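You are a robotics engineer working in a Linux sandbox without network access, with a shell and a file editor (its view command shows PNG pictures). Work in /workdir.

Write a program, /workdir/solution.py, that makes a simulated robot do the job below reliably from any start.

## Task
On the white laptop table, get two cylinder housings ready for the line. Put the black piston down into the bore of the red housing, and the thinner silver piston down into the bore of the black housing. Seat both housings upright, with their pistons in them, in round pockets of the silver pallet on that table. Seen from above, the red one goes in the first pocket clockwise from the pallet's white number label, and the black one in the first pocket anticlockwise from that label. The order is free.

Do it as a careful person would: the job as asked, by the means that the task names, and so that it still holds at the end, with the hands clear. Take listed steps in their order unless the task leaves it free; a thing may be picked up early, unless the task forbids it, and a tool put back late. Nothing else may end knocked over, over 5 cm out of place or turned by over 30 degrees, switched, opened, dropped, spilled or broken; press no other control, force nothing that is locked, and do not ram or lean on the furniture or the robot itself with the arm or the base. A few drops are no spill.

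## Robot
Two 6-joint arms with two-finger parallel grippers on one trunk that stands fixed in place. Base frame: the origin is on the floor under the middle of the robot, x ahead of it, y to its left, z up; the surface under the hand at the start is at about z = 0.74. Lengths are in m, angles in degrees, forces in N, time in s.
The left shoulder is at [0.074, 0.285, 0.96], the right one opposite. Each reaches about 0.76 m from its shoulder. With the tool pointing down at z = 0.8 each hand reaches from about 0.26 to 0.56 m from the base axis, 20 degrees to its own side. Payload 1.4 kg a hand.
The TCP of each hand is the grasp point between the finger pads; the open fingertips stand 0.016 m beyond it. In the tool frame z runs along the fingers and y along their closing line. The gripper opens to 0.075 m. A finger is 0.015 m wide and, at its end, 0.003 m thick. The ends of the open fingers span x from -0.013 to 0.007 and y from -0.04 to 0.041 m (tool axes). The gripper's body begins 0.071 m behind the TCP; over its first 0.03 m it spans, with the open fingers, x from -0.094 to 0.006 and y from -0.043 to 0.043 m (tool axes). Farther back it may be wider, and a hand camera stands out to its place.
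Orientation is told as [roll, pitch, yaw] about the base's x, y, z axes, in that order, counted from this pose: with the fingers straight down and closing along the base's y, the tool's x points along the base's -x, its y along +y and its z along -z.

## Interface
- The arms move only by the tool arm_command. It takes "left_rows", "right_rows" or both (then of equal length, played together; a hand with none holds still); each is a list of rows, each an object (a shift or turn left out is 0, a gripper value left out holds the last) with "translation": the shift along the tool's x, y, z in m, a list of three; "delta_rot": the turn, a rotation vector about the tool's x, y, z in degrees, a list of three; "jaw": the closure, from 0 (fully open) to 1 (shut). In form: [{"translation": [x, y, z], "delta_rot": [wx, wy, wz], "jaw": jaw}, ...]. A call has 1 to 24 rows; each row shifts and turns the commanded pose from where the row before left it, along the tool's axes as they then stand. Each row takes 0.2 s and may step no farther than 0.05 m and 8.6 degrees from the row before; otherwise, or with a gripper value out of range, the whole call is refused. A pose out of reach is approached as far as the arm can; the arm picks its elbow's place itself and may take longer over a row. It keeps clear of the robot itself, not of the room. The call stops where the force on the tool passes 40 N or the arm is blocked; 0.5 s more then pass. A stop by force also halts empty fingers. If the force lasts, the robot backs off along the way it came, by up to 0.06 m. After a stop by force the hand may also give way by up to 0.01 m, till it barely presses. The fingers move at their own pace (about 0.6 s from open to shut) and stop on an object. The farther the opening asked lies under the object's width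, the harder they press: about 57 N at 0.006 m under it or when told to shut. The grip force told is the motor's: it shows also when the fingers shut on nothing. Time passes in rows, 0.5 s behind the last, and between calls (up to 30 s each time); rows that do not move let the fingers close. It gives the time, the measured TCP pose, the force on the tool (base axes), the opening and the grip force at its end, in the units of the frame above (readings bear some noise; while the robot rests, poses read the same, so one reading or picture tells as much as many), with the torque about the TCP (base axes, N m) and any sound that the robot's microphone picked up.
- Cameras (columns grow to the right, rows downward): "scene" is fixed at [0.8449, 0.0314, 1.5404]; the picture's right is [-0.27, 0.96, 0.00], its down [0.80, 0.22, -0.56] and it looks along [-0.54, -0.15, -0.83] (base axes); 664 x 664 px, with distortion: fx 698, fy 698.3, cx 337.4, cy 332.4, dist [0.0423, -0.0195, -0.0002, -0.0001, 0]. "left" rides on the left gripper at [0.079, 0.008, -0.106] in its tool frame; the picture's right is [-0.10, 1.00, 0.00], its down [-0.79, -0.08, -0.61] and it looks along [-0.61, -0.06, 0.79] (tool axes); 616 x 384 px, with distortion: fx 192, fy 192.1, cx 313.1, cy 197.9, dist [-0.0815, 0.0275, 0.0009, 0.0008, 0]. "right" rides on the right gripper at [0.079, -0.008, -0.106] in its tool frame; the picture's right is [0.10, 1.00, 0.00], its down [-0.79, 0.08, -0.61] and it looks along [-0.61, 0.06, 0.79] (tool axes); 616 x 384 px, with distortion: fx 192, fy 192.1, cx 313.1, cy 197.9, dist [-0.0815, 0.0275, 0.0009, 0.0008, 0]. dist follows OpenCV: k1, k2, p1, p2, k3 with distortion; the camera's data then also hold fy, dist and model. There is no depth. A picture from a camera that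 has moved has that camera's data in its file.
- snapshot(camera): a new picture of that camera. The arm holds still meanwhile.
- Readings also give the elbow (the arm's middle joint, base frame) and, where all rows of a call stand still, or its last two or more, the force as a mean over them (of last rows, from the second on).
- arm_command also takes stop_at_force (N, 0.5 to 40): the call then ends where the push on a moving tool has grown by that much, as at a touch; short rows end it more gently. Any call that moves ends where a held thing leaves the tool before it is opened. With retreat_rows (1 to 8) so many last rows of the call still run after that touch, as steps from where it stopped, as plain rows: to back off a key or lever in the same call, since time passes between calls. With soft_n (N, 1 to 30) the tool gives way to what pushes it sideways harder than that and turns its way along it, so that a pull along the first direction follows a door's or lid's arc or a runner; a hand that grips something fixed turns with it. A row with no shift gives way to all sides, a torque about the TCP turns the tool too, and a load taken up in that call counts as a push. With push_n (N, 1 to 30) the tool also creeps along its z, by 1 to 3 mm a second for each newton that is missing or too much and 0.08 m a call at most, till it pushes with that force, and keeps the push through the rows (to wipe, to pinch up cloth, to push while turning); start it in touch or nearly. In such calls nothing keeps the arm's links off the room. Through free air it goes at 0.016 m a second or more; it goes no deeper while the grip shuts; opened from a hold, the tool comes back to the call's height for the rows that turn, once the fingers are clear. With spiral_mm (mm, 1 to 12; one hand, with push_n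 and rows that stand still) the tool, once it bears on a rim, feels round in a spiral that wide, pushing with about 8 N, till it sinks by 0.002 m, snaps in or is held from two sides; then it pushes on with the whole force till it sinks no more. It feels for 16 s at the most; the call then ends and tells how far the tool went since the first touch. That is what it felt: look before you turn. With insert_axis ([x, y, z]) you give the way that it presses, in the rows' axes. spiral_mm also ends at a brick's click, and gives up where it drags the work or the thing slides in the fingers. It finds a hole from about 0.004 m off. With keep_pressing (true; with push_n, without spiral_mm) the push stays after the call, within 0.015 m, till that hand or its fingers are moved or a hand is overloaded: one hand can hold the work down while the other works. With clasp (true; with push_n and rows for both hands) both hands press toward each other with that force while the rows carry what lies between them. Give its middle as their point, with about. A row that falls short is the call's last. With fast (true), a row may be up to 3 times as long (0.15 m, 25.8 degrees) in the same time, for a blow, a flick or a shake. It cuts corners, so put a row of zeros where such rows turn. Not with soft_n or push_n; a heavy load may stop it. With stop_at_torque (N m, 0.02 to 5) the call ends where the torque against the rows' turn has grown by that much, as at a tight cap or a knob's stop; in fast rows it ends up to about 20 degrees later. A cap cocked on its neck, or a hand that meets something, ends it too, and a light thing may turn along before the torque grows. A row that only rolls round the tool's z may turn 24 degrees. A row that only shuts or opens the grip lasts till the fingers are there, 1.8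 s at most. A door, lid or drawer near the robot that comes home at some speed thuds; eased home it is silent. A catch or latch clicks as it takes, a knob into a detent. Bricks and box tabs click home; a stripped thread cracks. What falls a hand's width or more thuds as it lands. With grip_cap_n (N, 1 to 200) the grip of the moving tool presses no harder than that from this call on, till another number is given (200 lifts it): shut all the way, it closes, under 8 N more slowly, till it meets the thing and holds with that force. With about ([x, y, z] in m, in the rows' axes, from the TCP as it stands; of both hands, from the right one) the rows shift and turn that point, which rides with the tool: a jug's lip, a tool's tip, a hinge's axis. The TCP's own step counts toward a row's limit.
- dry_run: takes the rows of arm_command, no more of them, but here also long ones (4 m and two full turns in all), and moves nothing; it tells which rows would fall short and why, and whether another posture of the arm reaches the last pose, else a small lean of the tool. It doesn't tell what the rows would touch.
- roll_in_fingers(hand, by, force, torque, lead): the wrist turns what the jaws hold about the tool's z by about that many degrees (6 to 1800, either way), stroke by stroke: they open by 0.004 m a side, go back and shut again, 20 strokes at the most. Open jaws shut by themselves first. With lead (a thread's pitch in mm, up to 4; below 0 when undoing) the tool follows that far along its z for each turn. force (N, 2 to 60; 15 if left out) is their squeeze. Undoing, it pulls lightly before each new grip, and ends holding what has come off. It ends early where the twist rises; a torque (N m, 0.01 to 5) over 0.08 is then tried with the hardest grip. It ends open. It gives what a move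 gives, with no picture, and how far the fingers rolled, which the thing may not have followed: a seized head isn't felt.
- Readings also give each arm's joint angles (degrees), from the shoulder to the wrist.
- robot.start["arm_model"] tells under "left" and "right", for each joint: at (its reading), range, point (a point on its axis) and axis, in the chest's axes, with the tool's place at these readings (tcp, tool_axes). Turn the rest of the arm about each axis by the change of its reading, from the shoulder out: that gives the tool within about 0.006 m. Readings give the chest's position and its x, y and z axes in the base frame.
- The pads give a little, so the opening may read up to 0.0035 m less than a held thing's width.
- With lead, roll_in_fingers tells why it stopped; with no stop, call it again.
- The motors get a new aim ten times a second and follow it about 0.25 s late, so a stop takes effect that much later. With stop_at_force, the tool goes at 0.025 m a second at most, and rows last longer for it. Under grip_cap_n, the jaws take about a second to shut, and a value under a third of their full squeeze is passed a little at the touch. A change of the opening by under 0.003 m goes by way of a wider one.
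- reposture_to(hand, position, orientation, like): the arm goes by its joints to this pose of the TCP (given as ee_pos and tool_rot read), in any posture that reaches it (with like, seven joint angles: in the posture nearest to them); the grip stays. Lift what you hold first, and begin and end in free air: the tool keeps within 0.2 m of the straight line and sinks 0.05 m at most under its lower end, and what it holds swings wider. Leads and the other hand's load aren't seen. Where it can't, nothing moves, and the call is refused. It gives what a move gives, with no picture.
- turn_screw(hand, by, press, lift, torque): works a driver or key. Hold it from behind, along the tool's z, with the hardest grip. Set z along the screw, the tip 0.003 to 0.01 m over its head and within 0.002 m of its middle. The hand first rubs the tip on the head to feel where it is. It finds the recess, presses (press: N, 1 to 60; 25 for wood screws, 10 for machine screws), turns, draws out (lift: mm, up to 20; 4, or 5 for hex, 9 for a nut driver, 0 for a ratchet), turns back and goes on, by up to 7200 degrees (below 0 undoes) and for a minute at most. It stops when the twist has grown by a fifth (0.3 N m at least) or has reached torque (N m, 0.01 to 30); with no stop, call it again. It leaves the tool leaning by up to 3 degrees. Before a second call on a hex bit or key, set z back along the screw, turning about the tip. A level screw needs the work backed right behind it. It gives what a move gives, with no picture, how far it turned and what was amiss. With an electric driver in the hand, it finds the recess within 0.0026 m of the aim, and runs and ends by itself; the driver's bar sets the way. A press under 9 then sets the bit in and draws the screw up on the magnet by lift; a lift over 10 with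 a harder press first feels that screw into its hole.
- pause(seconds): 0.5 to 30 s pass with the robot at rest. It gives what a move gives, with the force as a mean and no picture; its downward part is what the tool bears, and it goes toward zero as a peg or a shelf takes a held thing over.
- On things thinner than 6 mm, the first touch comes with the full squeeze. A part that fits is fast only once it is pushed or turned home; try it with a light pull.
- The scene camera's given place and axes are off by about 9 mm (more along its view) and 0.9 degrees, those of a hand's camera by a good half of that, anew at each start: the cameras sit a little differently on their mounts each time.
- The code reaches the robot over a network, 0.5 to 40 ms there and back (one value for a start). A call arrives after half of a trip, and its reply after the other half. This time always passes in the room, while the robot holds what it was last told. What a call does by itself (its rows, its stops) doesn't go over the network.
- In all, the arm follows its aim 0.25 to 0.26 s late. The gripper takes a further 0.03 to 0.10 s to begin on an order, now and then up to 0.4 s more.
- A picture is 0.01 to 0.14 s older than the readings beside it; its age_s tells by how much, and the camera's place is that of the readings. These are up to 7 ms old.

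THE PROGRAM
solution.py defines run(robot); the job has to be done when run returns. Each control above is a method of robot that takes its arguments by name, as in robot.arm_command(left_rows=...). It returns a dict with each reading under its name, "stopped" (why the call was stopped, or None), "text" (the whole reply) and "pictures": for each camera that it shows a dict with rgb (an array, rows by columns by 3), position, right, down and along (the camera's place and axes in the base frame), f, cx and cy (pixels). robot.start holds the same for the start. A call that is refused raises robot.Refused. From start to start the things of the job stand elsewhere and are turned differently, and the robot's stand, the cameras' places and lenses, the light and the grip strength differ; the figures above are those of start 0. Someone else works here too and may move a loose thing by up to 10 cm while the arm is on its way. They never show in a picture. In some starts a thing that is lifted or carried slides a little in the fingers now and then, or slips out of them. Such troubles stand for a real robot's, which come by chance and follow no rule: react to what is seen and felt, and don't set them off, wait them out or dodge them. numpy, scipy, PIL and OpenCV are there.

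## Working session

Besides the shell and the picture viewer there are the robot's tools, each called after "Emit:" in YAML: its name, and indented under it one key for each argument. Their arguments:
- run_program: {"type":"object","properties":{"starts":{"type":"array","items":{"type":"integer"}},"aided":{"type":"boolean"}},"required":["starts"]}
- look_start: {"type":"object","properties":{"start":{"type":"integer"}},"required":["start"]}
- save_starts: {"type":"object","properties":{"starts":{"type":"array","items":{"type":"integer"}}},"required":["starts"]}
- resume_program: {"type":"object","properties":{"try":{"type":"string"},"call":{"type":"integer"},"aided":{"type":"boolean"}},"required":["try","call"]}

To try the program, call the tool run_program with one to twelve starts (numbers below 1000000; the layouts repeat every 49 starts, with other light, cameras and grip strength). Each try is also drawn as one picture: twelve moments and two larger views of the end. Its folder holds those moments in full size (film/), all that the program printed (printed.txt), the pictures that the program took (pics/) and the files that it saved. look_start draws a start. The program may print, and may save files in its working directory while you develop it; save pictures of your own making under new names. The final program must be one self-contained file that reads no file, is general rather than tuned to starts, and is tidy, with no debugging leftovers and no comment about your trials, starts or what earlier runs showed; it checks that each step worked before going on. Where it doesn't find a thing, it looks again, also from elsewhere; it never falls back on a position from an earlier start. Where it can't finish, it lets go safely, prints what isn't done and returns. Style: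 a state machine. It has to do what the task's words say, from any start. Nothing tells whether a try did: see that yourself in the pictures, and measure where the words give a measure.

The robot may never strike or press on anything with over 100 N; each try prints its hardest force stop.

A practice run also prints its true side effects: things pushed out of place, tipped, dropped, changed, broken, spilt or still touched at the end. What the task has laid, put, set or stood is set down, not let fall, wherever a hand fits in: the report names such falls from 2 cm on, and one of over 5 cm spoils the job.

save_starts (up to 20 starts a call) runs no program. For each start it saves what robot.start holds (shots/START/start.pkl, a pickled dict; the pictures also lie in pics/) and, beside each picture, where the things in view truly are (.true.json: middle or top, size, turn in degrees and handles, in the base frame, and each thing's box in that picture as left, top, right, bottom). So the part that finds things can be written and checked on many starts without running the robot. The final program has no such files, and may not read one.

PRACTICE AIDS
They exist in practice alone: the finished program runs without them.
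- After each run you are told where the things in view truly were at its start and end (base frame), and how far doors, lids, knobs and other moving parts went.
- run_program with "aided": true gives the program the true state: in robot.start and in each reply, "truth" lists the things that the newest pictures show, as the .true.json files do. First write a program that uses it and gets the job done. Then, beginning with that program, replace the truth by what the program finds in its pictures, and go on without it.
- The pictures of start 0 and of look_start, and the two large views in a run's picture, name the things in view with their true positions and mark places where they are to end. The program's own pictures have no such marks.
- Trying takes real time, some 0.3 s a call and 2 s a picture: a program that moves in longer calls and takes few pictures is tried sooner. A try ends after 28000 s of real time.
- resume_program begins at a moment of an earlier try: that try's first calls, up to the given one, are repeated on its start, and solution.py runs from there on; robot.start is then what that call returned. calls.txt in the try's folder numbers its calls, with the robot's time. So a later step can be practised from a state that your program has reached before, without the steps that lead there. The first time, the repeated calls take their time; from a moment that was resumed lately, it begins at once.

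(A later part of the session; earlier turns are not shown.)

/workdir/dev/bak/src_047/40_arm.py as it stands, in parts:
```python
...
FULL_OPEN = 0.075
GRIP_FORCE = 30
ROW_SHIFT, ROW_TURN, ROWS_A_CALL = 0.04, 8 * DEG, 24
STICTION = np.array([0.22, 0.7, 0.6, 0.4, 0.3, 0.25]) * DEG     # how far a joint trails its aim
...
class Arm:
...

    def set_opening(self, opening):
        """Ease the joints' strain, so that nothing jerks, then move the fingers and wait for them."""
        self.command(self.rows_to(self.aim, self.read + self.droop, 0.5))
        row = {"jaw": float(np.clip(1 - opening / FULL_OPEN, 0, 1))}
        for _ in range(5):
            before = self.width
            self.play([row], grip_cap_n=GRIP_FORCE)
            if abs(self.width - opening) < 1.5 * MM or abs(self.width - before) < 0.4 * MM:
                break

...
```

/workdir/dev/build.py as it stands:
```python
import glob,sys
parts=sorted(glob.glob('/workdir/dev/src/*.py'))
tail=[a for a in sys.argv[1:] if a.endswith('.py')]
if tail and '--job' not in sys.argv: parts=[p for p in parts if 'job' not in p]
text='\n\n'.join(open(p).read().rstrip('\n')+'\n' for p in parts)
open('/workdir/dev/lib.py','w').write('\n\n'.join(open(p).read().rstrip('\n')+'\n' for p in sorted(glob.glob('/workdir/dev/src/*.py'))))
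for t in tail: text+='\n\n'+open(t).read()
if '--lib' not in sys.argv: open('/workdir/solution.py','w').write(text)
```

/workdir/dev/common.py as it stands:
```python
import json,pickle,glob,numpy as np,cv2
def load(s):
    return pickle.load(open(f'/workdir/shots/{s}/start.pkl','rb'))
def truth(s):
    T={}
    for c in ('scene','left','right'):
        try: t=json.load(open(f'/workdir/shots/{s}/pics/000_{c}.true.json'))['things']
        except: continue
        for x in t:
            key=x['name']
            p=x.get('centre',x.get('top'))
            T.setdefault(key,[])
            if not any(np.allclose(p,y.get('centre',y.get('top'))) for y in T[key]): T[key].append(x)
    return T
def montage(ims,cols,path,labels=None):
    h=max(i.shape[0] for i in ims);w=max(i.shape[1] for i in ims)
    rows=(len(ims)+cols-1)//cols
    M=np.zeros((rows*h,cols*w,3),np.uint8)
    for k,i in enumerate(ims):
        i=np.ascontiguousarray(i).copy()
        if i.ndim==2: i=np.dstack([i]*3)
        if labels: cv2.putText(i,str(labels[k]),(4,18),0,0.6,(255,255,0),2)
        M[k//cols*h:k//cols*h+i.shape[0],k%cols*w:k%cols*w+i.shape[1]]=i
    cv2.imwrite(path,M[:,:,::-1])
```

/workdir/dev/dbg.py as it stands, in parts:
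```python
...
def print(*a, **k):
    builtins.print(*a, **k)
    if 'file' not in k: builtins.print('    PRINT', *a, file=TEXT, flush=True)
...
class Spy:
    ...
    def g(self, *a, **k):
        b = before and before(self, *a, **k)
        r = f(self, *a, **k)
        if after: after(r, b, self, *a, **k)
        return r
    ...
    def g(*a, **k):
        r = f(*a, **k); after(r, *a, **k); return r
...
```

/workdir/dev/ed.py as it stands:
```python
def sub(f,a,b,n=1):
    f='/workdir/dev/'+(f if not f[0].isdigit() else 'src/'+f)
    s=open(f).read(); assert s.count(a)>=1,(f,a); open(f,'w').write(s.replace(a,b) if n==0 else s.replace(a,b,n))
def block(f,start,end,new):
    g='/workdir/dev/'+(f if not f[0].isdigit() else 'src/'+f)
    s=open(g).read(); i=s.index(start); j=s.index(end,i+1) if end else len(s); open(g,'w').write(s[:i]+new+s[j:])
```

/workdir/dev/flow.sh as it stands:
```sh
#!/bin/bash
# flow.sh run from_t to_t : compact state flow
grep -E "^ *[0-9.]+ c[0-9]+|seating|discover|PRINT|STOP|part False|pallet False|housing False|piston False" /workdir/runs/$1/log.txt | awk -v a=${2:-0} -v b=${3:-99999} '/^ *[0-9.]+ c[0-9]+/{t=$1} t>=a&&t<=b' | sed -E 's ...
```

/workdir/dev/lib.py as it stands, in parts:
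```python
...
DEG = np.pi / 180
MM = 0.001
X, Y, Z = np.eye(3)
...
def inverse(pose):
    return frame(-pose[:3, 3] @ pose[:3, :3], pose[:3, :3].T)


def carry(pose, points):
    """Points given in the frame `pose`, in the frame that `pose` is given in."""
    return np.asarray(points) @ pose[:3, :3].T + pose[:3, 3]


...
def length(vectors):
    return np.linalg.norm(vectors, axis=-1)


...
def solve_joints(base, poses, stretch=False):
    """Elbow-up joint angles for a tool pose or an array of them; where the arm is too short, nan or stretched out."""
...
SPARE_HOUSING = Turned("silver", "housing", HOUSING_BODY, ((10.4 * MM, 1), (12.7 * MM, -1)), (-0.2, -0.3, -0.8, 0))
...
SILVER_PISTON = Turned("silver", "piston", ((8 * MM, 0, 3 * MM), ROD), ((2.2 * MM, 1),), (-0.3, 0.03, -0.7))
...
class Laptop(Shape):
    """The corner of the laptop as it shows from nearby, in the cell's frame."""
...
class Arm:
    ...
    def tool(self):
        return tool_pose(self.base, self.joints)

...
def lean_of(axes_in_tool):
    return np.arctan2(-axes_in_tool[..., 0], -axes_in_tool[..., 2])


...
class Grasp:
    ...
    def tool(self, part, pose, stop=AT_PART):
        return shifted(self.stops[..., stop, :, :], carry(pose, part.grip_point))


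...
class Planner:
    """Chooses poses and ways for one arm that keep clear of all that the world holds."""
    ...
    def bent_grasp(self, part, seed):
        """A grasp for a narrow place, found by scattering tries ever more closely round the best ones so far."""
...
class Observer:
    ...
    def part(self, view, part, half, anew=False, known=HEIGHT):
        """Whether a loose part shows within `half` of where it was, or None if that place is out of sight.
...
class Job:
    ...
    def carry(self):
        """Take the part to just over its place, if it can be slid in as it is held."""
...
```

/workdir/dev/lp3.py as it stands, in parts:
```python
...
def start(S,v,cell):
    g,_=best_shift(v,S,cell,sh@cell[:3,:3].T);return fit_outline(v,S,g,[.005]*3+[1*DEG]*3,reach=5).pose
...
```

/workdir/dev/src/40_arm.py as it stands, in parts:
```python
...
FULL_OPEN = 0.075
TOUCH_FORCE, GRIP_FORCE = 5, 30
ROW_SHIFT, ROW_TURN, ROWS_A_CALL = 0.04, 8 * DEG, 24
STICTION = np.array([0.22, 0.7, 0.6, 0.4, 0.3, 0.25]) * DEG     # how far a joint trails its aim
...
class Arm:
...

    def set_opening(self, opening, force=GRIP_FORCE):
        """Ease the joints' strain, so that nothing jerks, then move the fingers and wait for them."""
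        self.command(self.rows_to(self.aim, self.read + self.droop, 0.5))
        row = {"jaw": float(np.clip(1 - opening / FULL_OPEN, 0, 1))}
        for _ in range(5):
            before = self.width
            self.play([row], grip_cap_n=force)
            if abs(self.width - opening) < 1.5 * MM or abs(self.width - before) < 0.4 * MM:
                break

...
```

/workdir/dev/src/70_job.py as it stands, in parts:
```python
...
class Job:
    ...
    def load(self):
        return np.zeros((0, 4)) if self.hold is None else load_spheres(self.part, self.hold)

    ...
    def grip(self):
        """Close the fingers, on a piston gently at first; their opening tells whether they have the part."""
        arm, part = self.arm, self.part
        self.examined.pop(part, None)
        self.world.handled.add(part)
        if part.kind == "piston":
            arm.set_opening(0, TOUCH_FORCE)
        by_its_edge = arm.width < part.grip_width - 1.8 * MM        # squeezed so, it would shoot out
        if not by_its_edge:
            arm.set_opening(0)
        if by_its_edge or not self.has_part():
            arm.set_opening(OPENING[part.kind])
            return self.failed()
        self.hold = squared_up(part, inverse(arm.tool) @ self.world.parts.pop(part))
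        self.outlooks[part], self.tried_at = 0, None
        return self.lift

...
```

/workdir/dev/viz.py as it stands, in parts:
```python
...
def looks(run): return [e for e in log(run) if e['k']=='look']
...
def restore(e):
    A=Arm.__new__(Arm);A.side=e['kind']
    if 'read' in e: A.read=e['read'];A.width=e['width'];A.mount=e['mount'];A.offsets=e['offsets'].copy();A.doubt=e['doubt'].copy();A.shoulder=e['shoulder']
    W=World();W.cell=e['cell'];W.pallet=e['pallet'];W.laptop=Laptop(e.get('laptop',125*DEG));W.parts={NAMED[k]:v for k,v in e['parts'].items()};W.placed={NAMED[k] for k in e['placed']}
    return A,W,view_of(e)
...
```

Emit:
run_program:
  starts: [514,318,570,581,587,547,550,542]
  aided: true

```text
start 514: the program ran to its end; ended at 218 s after 165 calls; force stops 0; side effects: none; picture: runs/051_start514/film.png
truly, at the start (base frame, m): large piston middle [0.741, -0.13, 0.752], turned -40.0 degrees; housing red top [0.561, -0.257, 0.743], turned -174.0 degrees; small piston middle [0.535, -0.322, 0.752], turned -43.0 degrees; housing black top [0.605, -0.325, 0.743], turned -173.0 degrees; large-bore housing middle [0.561, -0.257, 0.752], turned 176.0 degrees; fourth pocket of pallet 04 top [0.399, -0.168, 0.777], turned -43.0 degrees; small-bore housing middle [0.605, -0.325, 0.752], turned -79.0 degrees; second pocket of pallet 04 top [0.475, -0.087, 0.777], turned -43.0 degrees; carrier pallet middle [0.412, -0.104, 0.76], turned -43.0 degrees; network plug tab middle [0.379, -0.285, 0.765], turned to -0.0 degrees (shut 0.0, open 18.0); network plug middle [0.379, -0.285, 0.754], turned -137.0 degrees; laptop middle [0.263, -0.448, 0.752], turned -137.0 degrees; network lead middle [0.549, -0.116, 0.745]; laptop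 lid middle [0.394, -0.588, 0.869], turned to 125.1 degrees (shut 0.0, open 135.0); large-bore housing middle [0.552, -0.41, 0.752], turned 135.0 degrees
truly, at the end (base frame, m): large piston middle [0.398, -0.168, 0.792], turned -48.0 degrees; housing red top [0.398, -0.168, 0.78], turned -157.0 degrees; small piston middle [0.476, -0.087, 0.792], turned 0.0 degrees; housing black top [0.476, -0.087, 0.78], turned -170.0 degrees; large-bore housing middle [0.398, -0.168, 0.789], turned -167.0 degrees; fourth pocket of pallet 04 top [0.399, -0.168, 0.777], turned -43.0 degrees; small-bore housing middle [0.476, -0.087, 0.789], turned -76.0 degrees; second pocket of pallet 04 top [0.475, -0.087, 0.777], turned -43.0 degrees; laptop lid middle [0.394, -0.588, 0.869], turned to 125.1 degrees (shut 0.0, open 135.0); laptop middle [0.263, -0.448, 0.752], turned -137.0 degrees; network plug tab middle [0.379, -0.285, 0.765], turned to -0.0 degrees (shut 0.0, open 18.0); network plug middle [0.379, -0.285, 0.754], turned -137.0 degrees
truly, parts that move: network plug tab turns from 0 (shut) to 18 (open) degrees: -0 at the start, -0 to -0 on the way, -0 at the end; laptop lid turns from 0 (shut) to 135 (open) degrees: 125.1 at the start, 125.1 to 125.1 on the way, 125.1 at the end; air pressure knob turns from 0 (shut) to 240 (open) degrees: 180 at the start, 180 to 180 on the way, 180 at the end
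Done: both housings are in their pockets, each with its piston.

start 318: the program ran to its end; ended at 203 s after 148 calls; force stops 0; side effects: none; picture: runs/051_start318/film.png
truly, at the start (base frame, m): large piston middle [0.741, -0.13, 0.752], turned -40.0 degrees; housing red top [0.561, -0.257, 0.743], turned -174.0 degrees; small piston middle [0.535, -0.322, 0.752], turned -43.0 degrees; housing black top [0.605, -0.325, 0.743], turned -173.0 degrees; large-bore housing middle [0.561, -0.257, 0.752], turned 176.0 degrees; fourth pocket of pallet 04 top [0.399, -0.168, 0.777], turned -43.0 degrees; small-bore housing middle [0.605, -0.325, 0.752], turned -79.0 degrees; second pocket of pallet 04 top [0.475, -0.087, 0.777], turned -43.0 degrees; network plug tab middle [0.379, -0.285, 0.765], turned to -0.0 degrees (shut 0.0, open 18.0); laptop middle [0.263, -0.448, 0.752], turned -137.0 degrees; laptop lid middle [0.394, -0.588, 0.869], turned to 125.1 degrees (shut 0.0, open 135.0); network plug middle [0.379, -0.285, 0.754], turned -137.0 degrees; carrier pallet middle [0.412, -0.104, 0.76], turned -43.0 degrees; large-bore housing middle [0.552, -0.41, 0.752], turned 135.0 degrees; network lead middle [0.549, -0.116, 0.745]
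truly, at the end (base frame, m): large piston middle [0.4, -0.168, 0.792], turned -29.0 degrees; housing red top [0.4, -0.168, 0.78], turned -156.0 degrees; small piston middle [0.474, -0.086, 0.792], turned -13.0 degrees; housing black top [0.474, -0.086, 0.78], turned -138.0 degrees; large-bore housing middle [0.4, -0.168, 0.789], turned -166.0 degrees; fourth pocket of pallet 04 top [0.399, -0.168, 0.777], turned -43.0 degrees; small-bore housing middle [0.474, -0.086, 0.789], turned -44.0 degrees; second pocket of pallet 04 top [0.475, -0.087, 0.777], turned -43.0 degrees; laptop lid middle [0.394, -0.588, 0.869], turned to 125.1 degrees (shut 0.0, open 135.0); laptop middle [0.263, -0.448, 0.752], turned -137.0 degrees; network plug tab middle [0.379, -0.285, 0.765], turned to -0.0 degrees (shut 0.0, open 18.0); network plug middle [0.379, -0.285, 0.754], turned -137.0 degrees
truly, parts that move: network plug tab turns from 0 (shut) to 18 (open) degrees: -0 at the start, -0 to -0 on the way, -0 at the end; laptop lid turns from 0 (shut) to 135 (open) degrees: 125.1 at the start, 125.1 to 125.1 on the way, 125.1 at the end; air pressure knob turns from 0 (shut) to 240 (open) degrees: 180 at the start, 180 to 180 on the way, 180 at the end
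Done: both housings are in their pockets, each with its piston.

start 570: the program ran to its end; ended at 237 s after 156 calls; force stops 0; side effects: none; picture: runs/051_start570/film.png
truly, at the start (base frame, m): large piston middle [0.772, -0.161, 0.752], turned -14.0 degrees; housing red top [0.632, -0.321, 0.743], turned -161.0 degrees; small piston middle [0.506, -0.322, 0.752], turned 141.0 degrees; housing black top [0.497, -0.149, 0.755], turned -28.0 degrees; large-bore housing middle [0.632, -0.321, 0.752], turned -171.0 degrees; fourth pocket of pallet 04 top [0.463, -0.03, 0.777], turned -43.0 degrees; small-bore housing middle [0.493, -0.148, 0.764], turned 68.0 degrees; second pocket of pallet 04 top [0.539, 0.051, 0.777], turned -43.0 degrees; network plug tab middle [0.379, -0.285, 0.765], turned to -0.0 degrees (shut 0.0, open 18.0); network plug middle [0.379, -0.285, 0.754], turned -137.0 degrees; laptop middle [0.263, -0.448, 0.752], turned -137.0 degrees; carrier pallet middle [0.477, 0.034, 0.76], turned -43.0 degrees; laptop lid middle [0.394, -0.588, 0.869], turned to 125.2 degrees (shut 0.0, open 135.0); large-bore housing middle [0.552, -0.41, 0.752], turned 135.0 degrees; network lead middle [0.551, -0.12, 0.746]
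truly, at the end (base frame, m): large piston middle [0.465, -0.03, 0.792], turned -7.0 degrees; housing red top [0.466, -0.03, 0.78], turned -122.0 degrees; small piston middle [0.541, 0.053, 0.792], turned -146.0 degrees; housing black top [0.541, 0.053, 0.78], turned -57.0 degrees; large-bore housing middle [0.466, -0.03, 0.789], turned -132.0 degrees; fourth pocket of pallet 04 top [0.466, -0.029, 0.777], turned -42.0 degrees; small-bore housing middle [0.541, 0.053, 0.789], turned 37.0 degrees; second pocket of pallet 04 top [0.541, 0.053, 0.777], turned -42.0 degrees; laptop lid middle [0.394, -0.589, 0.868], turned to 125.3 degrees (shut 0.0, open 135.0); laptop middle [0.263, -0.448, 0.752], turned -137.0 degrees; network plug tab middle [0.379, -0.285, 0.765], turned to -0.0 degrees (shut 0.0, open 18.0); network plug middle [0.379, -0.285, 0.754], turned -137.0 degrees
truly, parts that move: network plug tab turns from 0 (shut) to 18 (open) degrees: -0 at the start, -0 to -0 on the way, -0 at the end; laptop lid turns from 0 (shut) to 135 (open) degrees: 125.2 at the start, 125.2 to 125.3 on the way, 125.3 at the end; air pressure knob turns from 0 (shut) to 240 (open) degrees: 180 at the start, 180 to 180 on the way, 180 at the end
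Done: both housings are in their pockets, each with its piston.

start 581: the program ran to its end; ended at 400 s after 261 calls; force stops 0; side effects: none; picture: runs/051_start581/film.png
truly, at the start (base frame, m): large piston middle [0.726, -0.059, 0.752], turned -19.0 degrees; housing red top [0.646, -0.111, 0.743], turned -135.0 degrees; small piston middle [0.52, -0.387, 0.752], turned 127.0 degrees; housing black top [0.588, -0.289, 0.743], turned 161.0 degrees; large-bore housing middle [0.646, -0.111, 0.752], turned -145.0 degrees; fourth pocket of pallet 04 top [0.441, 0.016, 0.777], turned -47.0 degrees; small-bore housing middle [0.588, -0.289, 0.752], turned -106.0 degrees; second pocket of pallet 04 top [0.522, 0.092, 0.777], turned -47.0 degrees; network plug tab middle [0.379, -0.215, 0.765], turned to -0.0 degrees (shut 0.0, open 18.0); network plug middle [0.379, -0.214, 0.754], turned -137.0 degrees; laptop middle [0.263, -0.378, 0.752], turned -137.0 degrees; laptop lid middle [0.394, -0.518, 0.869], turned to 125.1 degrees (shut 0.0, open 135.0); large-bore housing middle [0.552, -0.339, 0.752], turned 135.0 degrees; network lead middle [0.549, -0.046, 0.745]; carrier pallet middle [0.458, 0.079, 0.76], turned -47.0 degrees
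truly, at the end (base frame, m): large piston middle [0.445, 0.016, 0.792], turned -38.0 degrees; housing red top [0.445, 0.017, 0.78], turned -114.0 degrees; small piston middle [0.525, 0.096, 0.792], turned 113.0 degrees; housing black top [0.524, 0.096, 0.78], turned -133.0 degrees; large-bore housing middle [0.445, 0.017, 0.789], turned -124.0 degrees; fourth pocket of pallet 04 top [0.446, 0.018, 0.777], turned -45.0 degrees; small-bore housing middle [0.524, 0.096, 0.789], turned -39.0 degrees; second pocket of pallet 04 top [0.525, 0.095, 0.777], turned -45.0 degrees; laptop lid middle [0.395, -0.519, 0.867], turned to 126.4 degrees (shut 0.0, open 135.0); laptop middle [0.263, -0.378, 0.752], turned -137.0 degrees
truly, parts that move: network plug tab turns from 0 (shut) to 18 (open) degrees: -0 at the start, -0 to -0 on the way, -0 at the end; laptop lid turns from 0 (shut) to 135 (open) degrees: 125.1 at the start, 80.1 to 126.4 on the way, 126.4 at the end; air pressure knob turns from 0 (shut) to 240 (open) degrees: 180 at the start, 180 to 180 on the way, 180 at the end
the black housing is not seated
Done: both housings are in their pockets, each with its piston.

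start 587: the program ran to its end; ended at 205 s after 144 calls; force stops 0; side effects: none; picture: runs/051_start587/film.png
truly, at the start (base frame, m): large piston middle [0.723, -0.103, 0.752], turned -59.0 degrees; housing red top [0.67, -0.185, 0.743], turned 33.0 degrees; small piston middle [0.497, -0.241, 0.752], turned 8.0 degrees; housing black top [0.581, -0.234, 0.743], turned -98.0 degrees; large-bore housing middle [0.67, -0.185, 0.752], turned 23.0 degrees; fourth pocket of pallet 04 top [0.304, -0.078, 0.777], turned -55.0 degrees; small-bore housing middle [0.581, -0.234, 0.752], turned -4.0 degrees; second pocket of pallet 04 top [0.395, -0.015, 0.777], turned -55.0 degrees; network plug tab middle [0.344, -0.25, 0.765], turned to -0.0 degrees (shut 0.0, open 18.0); network plug middle [0.344, -0.25, 0.754], turned -137.0 degrees; carrier pallet middle [0.331, -0.018, 0.76], turned -55.0 degrees; laptop middle [0.228, -0.413, 0.752], turned -137.0 degrees; laptop lid middle [0.358, -0.553, 0.869], turned to 125.1 degrees (shut 0.0, open 135.0); large-bore housing middle [0.516, -0.375, 0.752], turned 135.0 degrees; network lead middle [0.514, -0.081, 0.745]; charging lead middle [0.369, -0.654, 0.745]
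truly, at the end (base frame, m): large piston middle [0.306, -0.077, 0.792], turned -7.0 degrees; housing red top [0.305, -0.077, 0.78], turned 109.0 degrees; small piston middle [0.396, -0.013, 0.792], turned 42.0 degrees; housing black top [0.396, -0.013, 0.78], turned -65.0 degrees; large-bore housing middle [0.305, -0.077, 0.789], turned 99.0 degrees; fourth pocket of pallet 04 top [0.306, -0.076, 0.777], turned -55.0 degrees; small-bore housing middle [0.396, -0.013, 0.789], turned 29.0 degrees; second pocket of pallet 04 top [0.397, -0.012, 0.777], turned -55.0 degrees; laptop lid middle [0.358, -0.553, 0.869], turned to 125.1 degrees (shut 0.0, open 135.0); laptop middle [0.228, -0.413, 0.752], turned -137.0 degrees; network plug tab middle [0.344, -0.25, 0.765], turned to -0.0 degrees (shut 0.0, open 18.0); network plug middle [0.344, -0.25, 0.754], turned -137.0 degrees
truly, parts that move: network plug tab turns from 0 (shut) to 18 (open) degrees: -0 at the start, -0 to -0 on the way, -0 at the end; laptop lid turns from 0 (shut) to 135 (open) degrees: 125.1 at the start, 125.1 to 125.1 on the way, 125.1 at the end; air pressure knob turns from 0 (shut) to 240 (open) degrees: 180 at the start, 180 to 180 on the way, 180 at the end
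Done: both housings are in their pockets, each with its piston.

start 547: the program ran to its end; ended at 251 s after 174 calls; force stops 0; side effects: none; picture: runs/051_start547/film.png
truly, at the start (base frame, m): large piston middle [0.714, -0.096, 0.752], turned -177.0 degrees; housing red top [0.58, -0.279, 0.743], turned -59.0 degrees; small piston middle [0.524, -0.438, 0.752], turned 98.0 degrees; housing black top [0.444, -0.175, 0.743], turned -90.0 degrees; large-bore housing middle [0.58, -0.279, 0.752], turned -69.0 degrees; fourth pocket of pallet 04 top [0.426, -0.037, 0.777], turned 12.0 degrees; small-bore housing middle [0.444, -0.175, 0.752], turned 4.0 degrees; second pocket of pallet 04 top [0.402, 0.072, 0.777], turned 12.0 degrees; network plug tab middle [0.344, -0.25, 0.765], turned to -0.0 degrees (shut 0.0, open 18.0); carrier pallet middle [0.381, 0.011, 0.76], turned 12.0 degrees; network plug middle [0.344, -0.25, 0.754], turned -137.0 degrees; laptop middle [0.228, -0.413, 0.752], turned -137.0 degrees; network lead middle [0.514, -0.081, 0.745]; laptop lid middle [0.358, -0.553, 0.869], turned to 125.1 degrees (shut 0.0, open 135.0); large-bore housing middle [0.516, -0.375, 0.752], turned 135.0 degrees
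truly, at the end (base frame, m): large piston middle [0.428, -0.034, 0.792], turned -155.0 degrees; housing red top [0.427, -0.035, 0.78], turned -19.0 degrees; small piston middle [0.404, 0.073, 0.792], turned -119.0 degrees; housing black top [0.404, 0.074, 0.78], turned -9.0 degrees; large-bore housing middle [0.427, -0.035, 0.789], turned -29.0 degrees; fourth pocket of pallet 04 top [0.427, -0.035, 0.777], turned 12.0 degrees; small-bore housing middle [0.404, 0.074, 0.789], turned 85.0 degrees; second pocket of pallet 04 top [0.403, 0.073, 0.777], turned 12.0 degrees; laptop lid middle [0.358, -0.553, 0.869], turned to 125.1 degrees (shut 0.0, open 135.0); laptop middle [0.228, -0.413, 0.752], turned -137.0 degrees; network plug tab middle [0.344, -0.25, 0.765], turned to -0.0 degrees (shut 0.0, open 18.0); network plug middle [0.344, -0.25, 0.754], turned -137.0 degrees
truly, parts that move: network plug tab turns from 0 (shut) to 18 (open) degrees: -0 at the start, -0 to -0 on the way, -0 at the end; laptop lid turns from 0 (shut) to 135 (open) degrees: 125.1 at the start, 125.1 to 125.1 on the way, 125.1 at the end; air pressure knob turns from 0 (shut) to 240 (open) degrees: 180 at the start, 180 to 180 on the way, 180 at the end
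Done: both housings are in their pockets, each with its piston.

start 550: the program ran to its end; ended at 241 s after 178 calls; force stops 0; side effects: none; picture: runs/051_start550/film.png
truly, at the start (base frame, m): large piston middle [0.731, -0.168, 0.752], turned -147.0 degrees; housing red top [0.664, -0.234, 0.743], turned -119.0 degrees; small piston middle [0.52, -0.233, 0.752], turned -57.0 degrees; housing black top [0.53, -0.076, 0.743], turned 1.0 degrees; large-bore housing middle [0.664, -0.234, 0.752], turned -129.0 degrees; fourth pocket of pallet 04 top [0.435, 0.167, 0.777], turned 173.0 degrees; small-bore housing middle [0.53, -0.076, 0.752], turned 95.0 degrees; second pocket of pallet 04 top [0.422, 0.057, 0.777], turned 173.0 degrees; network plug tab middle [0.379, -0.215, 0.765], turned to -0.0 degrees (shut 0.0, open 18.0); network plug middle [0.379, -0.214, 0.754], turned -137.0 degrees; carrier pallet middle [0.462, 0.107, 0.76], turned 173.0 degrees; laptop middle [0.263, -0.378, 0.752], turned -137.0 degrees; network lead middle [0.549, -0.046, 0.745]; laptop lid middle [0.394, -0.518, 0.869], turned to 125.1 degrees (shut 0.0, open 135.0); large-bore housing middle [0.552, -0.339, 0.752], turned 135.0 degrees
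truly, at the end (base frame, m): large piston middle [0.437, 0.17, 0.792], turned -122.0 degrees; housing red top [0.438, 0.169, 0.78], turned -81.0 degrees; small piston middle [0.423, 0.059, 0.792], turned -25.0 degrees; housing black top [0.423, 0.06, 0.78], turned 67.0 degrees; large-bore housing middle [0.438, 0.169, 0.789], turned -91.0 degrees; fourth pocket of pallet 04 top [0.438, 0.17, 0.777], turned 172.0 degrees; small-bore housing middle [0.423, 0.06, 0.789], turned 161.0 degrees; second pocket of pallet 04 top [0.423, 0.06, 0.777], turned 172.0 degrees; laptop lid middle [0.394, -0.518, 0.869], turned to 125.1 degrees (shut 0.0, open 135.0); laptop middle [0.263, -0.378, 0.752], turned -137.0 degrees; network plug tab middle [0.379, -0.215, 0.765], turned to -0.0 degrees (shut 0.0, open 18.0); network plug middle [0.379, -0.214, 0.754], turned -137.0 degrees
truly, parts that move: network plug tab turns from 0 (shut) to 18 (open) degrees: -0 at the start, -0 to -0 on the way, -0 at the end; laptop lid turns from 0 (shut) to 135 (open) degrees: 125.1 at the start, 125.1 to 125.1 on the way, 125.1 at the end; air pressure knob turns from 0 (shut) to 240 (open) degrees: 180 at the start, 180 to 180 on the way, 180 at the end
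Done: both housings are in their pockets, each with its piston.

start 542: the program ran to its end; ended at 230 s after 164 calls; force stops 0; side effects: none; picture: runs/051_start542/film.png
truly, at the start (base frame, m): large piston middle [0.722, -0.152, 0.752], turned -23.0 degrees; housing red top [0.643, -0.247, 0.743], turned -109.0 degrees; small piston middle [0.559, -0.354, 0.752], turned 132.0 degrees; housing black top [0.545, -0.301, 0.743], turned 37.0 degrees; large-bore housing middle [0.643, -0.247, 0.752], turned -119.0 degrees; fourth pocket of pallet 04 top [0.451, 0.04, 0.777], turned 78.0 degrees; small-bore housing middle [0.545, -0.301, 0.752], turned 131.0 degrees; second pocket of pallet 04 top [0.342, 0.063, 0.777], turned 78.0 degrees; carrier pallet middle [0.389, 0.018, 0.76], turned 78.0 degrees; network plug tab middle [0.344, -0.25, 0.765], turned to -0.0 degrees (shut 0.0, open 18.0); network plug middle [0.344, -0.25, 0.754], turned -137.0 degrees; laptop middle [0.228, -0.413, 0.752], turned -137.0 degrees; laptop lid middle [0.358, -0.553, 0.869], turned to 125.1 degrees (shut 0.0, open 135.0); network lead middle [0.514, -0.081, 0.745]; large-bore housing middle [0.516, -0.375, 0.752], turned 135.0 degrees
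truly, at the end (base frame, m): large piston middle [0.45, 0.039, 0.792], turned 7.0 degrees; housing red top [0.451, 0.04, 0.78], turned -75.0 degrees; small piston middle [0.343, 0.065, 0.792], turned -163.0 degrees; housing black top [0.343, 0.065, 0.78], turned 126.0 degrees; large-bore housing middle [0.451, 0.04, 0.789], turned -85.0 degrees; fourth pocket of pallet 04 top [0.452, 0.04, 0.777], turned 77.0 degrees; small-bore housing middle [0.343, 0.065, 0.789], turned -140.0 degrees; second pocket of pallet 04 top [0.343, 0.065, 0.777], turned 77.0 degrees; laptop lid middle [0.358, -0.553, 0.869], turned to 125.1 degrees (shut 0.0, open 135.0); laptop middle [0.228, -0.413, 0.752], turned -137.0 degrees; network plug tab middle [0.344, -0.25, 0.765], turned to -0.0 degrees (shut 0.0, open 18.0); network plug middle [0.344, -0.25, 0.754], turned -137.0 degrees
truly, parts that move: network plug tab turns from 0 (shut) to 18 (open) degrees: -0 at the start, -0 to -0 on the way, -0 at the end; laptop lid turns from 0 (shut) to 135 (open) degrees: 125.1 at the start, 125.1 to 125.1 on the way, 125.1 at the end; air pressure knob turns from 0 (shut) to 240 (open) degrees: 180 at the start, 180 to 180 on the way, 180 at the end
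Done: both housings are in their pockets, each with its piston.
```

```bash
cd /workdir/dev; cp -r src bak/src_051; cp bak/solution_clean_048.py ../solution.py; for f in ../runs/051_*/log.txt; do echo $f; grep -A1 "shut (5" $f | grep -v "^--" | cut -c1-60 | tr '\n' '|'; echo; done; for s in 514 581 547 550; do ./flow.sh 051_start$s | tr '|' '\n' | grep -v "disc True\|seating" | awk '{printf "%s %s %s|",$1,$2,$3}' | sed 's/[0-9]* \(lift\|carry\|align\|land\|choose\|release\) [a-zA-Z]*|//g'; echo; done
```

```text
../runs/051_start318/log.txt
    shut (5,) w 7.5 F 8.9 dt 3.6|    shut () w 7.3 F 29.5 dt 2.0|    shut (5,) w 7.2 F 27.0 dt 3.4|    shut () w 7.2 F 26.9 dt 1.4|
../runs/051_start514/log.txt
    shut (5,) w 7.9 F 9.1 dt 3.3|    shut () w 6.9 F 39.8 dt 2.7|    shut (5,) w 7.8 F 7.5 dt 3.1|    shut () w 7.2 F 39.7 dt 2.8|
../runs/051_start542/log.txt
    shut (5,) w 7.9 F 8.2 dt 3.1|    shut () w 7.1 F 40.1 dt 2.8|    shut (5,) w 7.9 F 7.3 dt 3.4|    shut () w 6.8 F 38.5 dt 2.6|
../runs/051_start547/log.txt
    shut (5,) w 7.7 F 8.7 dt 3.3|    shut () w 7.1 F 39.4 dt 2.7|    shut (5,) w 8.0 F 8.5 dt 4.0|    shut () w 7.3 F 29.3 dt 2.7|
../runs/051_start550/log.txt
    shut (5,) w 18.6 F 3.6 dt 2.6|    shut () w 18.1 F 31.7 dt 2.7|    shut (5,) w 7.9 F 7.8 dt 4.5|    shut () w 7.0 F 29.2 dt 2.6|    shut (5,) w 7.9 F 5.9 dt 3.2|    shut () w 7.1 F 39.7 dt 2.6|
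../runs/051_start570/log.txt
    shut (5,) w 7.4 F 39.3 dt 3.2|    shut () w 7.3 F 39.1 dt 1.4|    shut (5,) w 7.7 F 41.0 dt 3.4|    shut () w 7.7 F 41.4 dt 1.5|
../runs/051_start581/log.txt
    shut (5,) w 7.7 F 9.5 dt 3.4|    shut () w 7.2 F 45.8 dt 2.2|    shut (5,) w 8.2 F 4.0 dt 3.3|    shut () w 7.3 F 41.4 dt 2.2|
../runs/051_start587/log.txt
    shut (5,) w 7.9 F 9.3 dt 3.2|    shut () w 7.1 F 44.9 dt 2.7|    shut (5,) w 7.9 F 9.5 dt 3.3|    shut () w 7.4 F 43.7 dt 1.9|
0 survey None|8 calibrate bh|29 approach bh|39 grip bh|45 put_aside bh|53 approach bh|60 grip bh|77 slide bh|84 inspect bh|86 approach rh|96 grip rh|114 slide rh|121 inspect rh|123 approach sp|135 grip sp|152 slide sp|165 inspect sp|166 approach bp|177 grip bp|197 slide bp|205 inspect bp|207 inspect sp|210 finish None|PRINT Done: both|  |
0 survey None|disc no |6 calibrate bh|36 approach bh|51 grip bh|57 put_aside bh|70 approach bh|79 grip bh|96 slide bh|104 inspect bh|PRINT the bh|105 approach bh|115 grip bh|134 slide bh|141 inspect bh|143 approach rh|156 grip rh|180 slide rh|187 inspect rh|189 examine sp|198 tip_lid sp|198 sight_lid sp|204 swing_lid sp|225 sight_lid sp|232 approach sp|252 grip sp|276 slide sp|289 inspect sp|290 examine bp|294 approach bp|part False |306 examine bp|308 approach bp|331 grip bp|350 slide bp|358 inspect bp|360 inspect sp|362 sight_lid None|371 swing_lid None|392 sight_lid None|396 finish None|PRINT Done: both|  |
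0 survey None|disc no |8 calibrate bh|35 approach bh|47 grip bh|69 slide bh|78 inspect bh|80 approach rh|92 grip rh|105 slide rh|112 inspect rh|113 approach sp|124 examine sp|130 approach sp|140 grip sp|170 slide sp|184 inspect sp|186 approach bp|198 grip bp|218 slide bp|236 inspect bp|238 inspect sp|240 finish None|PRINT Done: both|  |
0 survey None|7 calibrate rh|31 approach rh|45 grip rh|63 slide rh|70 inspect rh|72 approach bh|84 grip bh|105 slide bh|114 inspect bh|116 approach bp|132 grip bp|141 examine bp|142 approach bp|150 grip bp|169 slide bp|176 inspect bp|178 approach sp|193 grip sp|216 slide sp|223 inspect sp|225 inspect bp|228 finish None|PRINT Done: both|  |
```

```bash
cd /workdir/dev; cat > /tmp/e.py <<'E'
from ed import *
sub('40_arm.py','TOUCH_FORCE, GRIP_FORCE = 5, 30\n','GRIP_FORCE = 30\n')
sub('40_arm.py','def set_opening(self, opening, force=GRIP_FORCE):','def set_opening(self, opening):')
sub('40_arm.py','grip_cap_n=force','grip_cap_n=GRIP_FORCE')
sub('70_job.py','arm.set_opening(0, TOUCH_FORCE)','arm.set_opening(part.grip_width - 2.3 * MM)')
sub('70_job.py','part.grip_width - 1.8 * MM','part.grip_width - 1.3 * MM')
E
PYTHONPATH=.:$PYTHONPATH python /tmp/e.py; python build.py --lib; ls ../runs/049_start38 ../shots/38 ../shots/38/pics; python - <<'E'
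import json,glob
for f in glob.glob('/workdir/shots/38/pics/*scene*.true.json'):
    d=json.load(open(f))
    for t in (d if isinstance(d,list) else d.get('things',d)):
        if 'key' not in t['name']: print({k:v for k,v in t.items() if k in('name','centre','top','size','yaw')})
E
```

```text
../runs/049_start38:
pics

../shots/38:
pics
start.pkl

../shots/38/pics:
000_left.json
000_left.png
000_left.true.json
000_right.json
000_right.png
000_right.true.json
000_scene.json
000_scene.png
000_scene.true.json
{'name': 'large piston', 'centre': [0.534, 0.423, 0.752], 'size': [0.02, 0.019, 0.024], 'yaw': -3.0}
{'name': 'housing red', 'top': [0.639, 0.286, 0.743], 'size': [0.021, 0.021], 'yaw': -147.0}
{'name': 'small piston', 'centre': [0.79, 0.244, 0.752], 'size': [0.016, 0.016, 0.024], 'yaw': -160.0}
{'name': 'housing black', 'top': [0.5, 0.332, 0.743], 'size': [0.017, 0.017], 'yaw': 42.0}
{'name': 'large-bore housing', 'centre': [0.639, 0.286, 0.752], 'size': [0.04, 0.04, 0.025], 'yaw': -157.0}
{'name': 'fourth pocket of pallet 04', 'top': [0.383, 0.045, 0.777], 'size': [0.042, 0.042], 'yaw': -140.0}
{'name': 'small-bore housing', 'centre': [0.5, 0.332, 0.752], 'size': [0.04, 0.04, 0.025], 'yaw': 136.0}
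{'name': 'second pocket of pallet 04', 'top': [0.455, -0.039, 0.777], 'size': [0.042, 0.042], 'yaw': -140.0}
{'name': 'carrier pallet', 'centre': [0.445, 0.025, 0.76], 'size': [0.124, 0.177, 0.041], 'yaw': -140.0}
{'name': 'air pressure knob', 'centre': [0.263, 0.574, 0.943]}
{'name': 'network lead', 'centre': [0.434, 0.302, 0.745]}
{'name': 'teaching pin', 'centre': [0.3, 0.581, 0.805], 'size': [0.032, 0.032, 0.03], 'yaw': -135.0}
{'name': 'small piston', 'centre': [0.401, 0.65, 0.818], 'size': [0.016, 0.016, 0.024], 'yaw': -135.0}
{'name': 'network plug tab', 'centre': [0.604, 0.132, 0.765]}
{'name': 'network plug', 'centre': [0.603, 0.132, 0.754], 'size': [0.046, 0.014, 0.012], 'yaw': -47.0}
{'name': 'large piston', 'centre': [0.381, 0.67, 0.818], 'size': [0.02, 0.019, 0.024], 'yaw': -135.0}
```

```bash
cd /workdir/dev; python - <<'E'
import cv2,glob
im=cv2.imread(glob.glob('/workdir/shots/38/pics/*scene.png')[0]);cv2.imwrite('/tmp/a.png',im)
E
```

```text
(no output)
```

View /tmp/a.png

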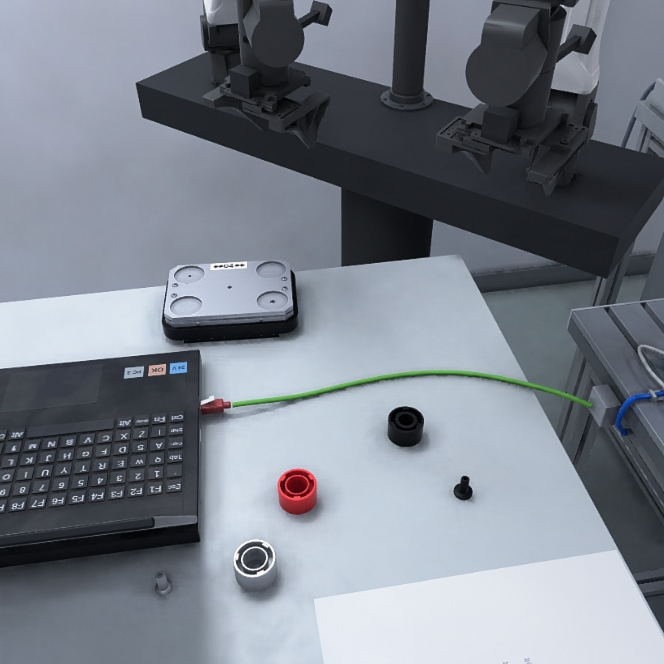

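```bash
cd /workdir/dev; ls -t *.py | head -40 | tr '\n' ' '; echo; ls ../runs | grep "^04[23]"; cat > l38.py <<'E'
from viz import *
import sys,time
L=looks('043_start185')
e=[e for e in L if e['part']=='silver piston' and e['kind']=='left'][1]
A,W,v=restore(e)
S=pickle.load(open('/workdir/shots/38/start.pkl','rb'))
class R: start=S
A.robot=R;A.stopped_at=[];A.calibrated=True
print(A.offsets*np.r_[[57.3]*6,1e3,1e3],{str(k):p[:3,3].round(3) for k,p in W.parts.items()})
for k in (SILVER_PISTON,SPARE_HOUSING): print(k,carry(inverse(W.cell),W.parts[k][:3,3])/MM,length((W.parts[k][:3,3]-A.base)[:2]))
print('base in cell',carry(inverse(W.cell),A.base)/MM)
if __name__=='__main__':
  spare=W.parts[SPARE_HOUSING]
  for keep in (1,0):
    for ang in (125,90,78,60,40,15):
        W.laptop=Laptop(ang*DEG)
        if not keep: W.parts.pop(SPARE_HOUSING,None)
        P=Planner(A,W);g=min((P.bent_grasp(SILVER_PISTON,s) for s in range(2)),key=lambda g:g.cost)
        T=g.tool(SILVER_PISTON,W.parts[SILVER_PISTON])
        print(keep,ang,round(g.cost,1),'lean',round(lean_of(Z@T[:3,:3])/DEG),'skew',round(np.arcsin(T[2,1])/DEG),(solve_joints(A.base,T)/DEG).round())
E
time python l38.py
```

```text
lib.py dbg.py ap4.py ap3.py ap2.py ap1.py hs.py gs.py dbgf.py force3.py lo1.py w4.py w3.py v3.py v1.py mv.py lp4.py g8.py g7.py g6.py g5.py g16.py g15.py g11.py d4.py sv.py q14.py q13.py q12.py cmds.py q11.py q10.py q9.py q8.py q7.py q6.py nobent.py q5.py q4.py lidtest.py 
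042_start234
043_start136
043_start185
043_start234
043_start283
043_start38
043_start87Traceback (most recent call last):
  File "/workdir/dev/l38.py", line 3, in <module>
    L=looks('043_start185')
  File "/workdir/dev/viz.py", line 24, in looks
    def looks(run): return [e for e in log(run) if e['k']=='look']
                                       ~~~^^^^^
  File "/workdir/dev/viz.py", line 22, in log
    def log(run): return pickle.load(open(f'/workdir/runs/{run}/log.pkl','rb'))
                                     ~~~~^^^^^^^^^^^^^^^^^^^^^^^^^^^^^^^^^^^^^
FileNotFoundError: [Errno 2] No such file or directory: '/workdir/runs/043_start185/log.pkl'

real	0m0.637s
user	0m0.649s
sys	0m0.105s
```

```bash
cd /workdir/dev; ls ../runs/*_start{38,87,136,185,234,283}/log.pkl 2>/dev/null; r=$(ls ../runs/*_start{38,87,136,185,234,283}/log.pkl 2>/dev/null | tail -1 | cut -d/ -f3); sed -i "s/043_start185/$r/" l38.py; time python l38.py
```

```text
../runs/042_start234/log.pkl
[ 1.16  0.42  0.39  3.09  1.04  0.91 15.31  5.34] {'silver housing': array([0.74, 0.32, 0.74]), 'black housing': array([ 0.46, -0.03,  0.78]), 'red housing': array([0.39, 0.05, 0.78]), 'black piston': array([0.39, 0.05, 0.78])}Traceback (most recent call last):
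  File "/workdir/dev/l38.py", line 10, in <module>
    for k in (SILVER_PISTON,SPARE_HOUSING): print(k,carry(inverse(W.cell),W.parts[k][:3,3])/MM,length((W.parts[k][:3,3]-A.base)[:2]))
                                                                          ~~~~~~~^^^
KeyError: Turned(colour='silver', kind='piston', cylinders=((0.008, 0, 0.003), (0.004, 0.003, 0.024)), rings=((0.0022, 1),), shades=(-0.3, 0.03, -0.7), foot_sign=1, tilts=(22,))

real	0m0.679s
user	0m0.654s
sys	0m0.134s
```

```bash
cd /workdir/dev; sed -i "s/and e\['kind'\]=='left'\]\[1\]/and e['kind']=='left' and 'silver piston' in e['parts']][1]/" l38.py; time python l38.py
```

```text
[ 1.16  0.38  0.37  3.07  1.04  0.91 15.33  5.32] {'silver housing': array([0.73, 0.32, 0.74]), 'black housing': array([ 0.46, -0.03,  0.78]), 'red housing': array([0.39, 0.05, 0.78]), 'black piston': array([0.39, 0.05, 0.78]), 'silver piston': array([0.8 , 0.26, 0.74])}
silver piston [-33.94 -57.58   0.  ] 0.7212720999632426
silver housing [ 52.31 -54.06   0.  ] 0.6578821745964046
base in cell [496.08 431.61 220.  ]
1 125 61.2 lean 11 skew -61 [  4.  91.  29.   1.  21. -73.]
1 90 27.9 lean -7 skew -49 [ -0.  84.  35.  12.   0. -96.]
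1 78 23.3 lean 45 skew -47 [  1.  83.  41.  -5.  10. -51.]
1 60 15.5 lean 54 skew -30 [ -1.  84.  36.   2.   4. -34.]
1 40 11.0 lean 57 skew 22 [-3. 82. 38.  2. 13. 34.]
1 15 10.2 lean 57 skew 25 [-3. 82. 38.  0. 13. 37.]
0 125 27.0 lean -33 skew -43 [   3.   87.   34.    9.   15. -109.]
0 90 22.4 lean -27 skew -45 [   2.   84.   38.    6.    8. -108.]
0 78 22.0 lean 49 skew -45 [  2.  85.  36.  -3.  14. -46.]
0 60 15.4 lean 52 skew -34 [ -1.  84.  36.   1.   2. -39.]
0 40 10.9 lean 57 skew 23 [-2. 82. 38.  1. 14. 35.]
0 15 10.1 lean 56 skew 26 [-3. 82. 38.  0. 13. 38.]
real	1m8.929s
user	1m8.350s
sys	0m0.411s
```

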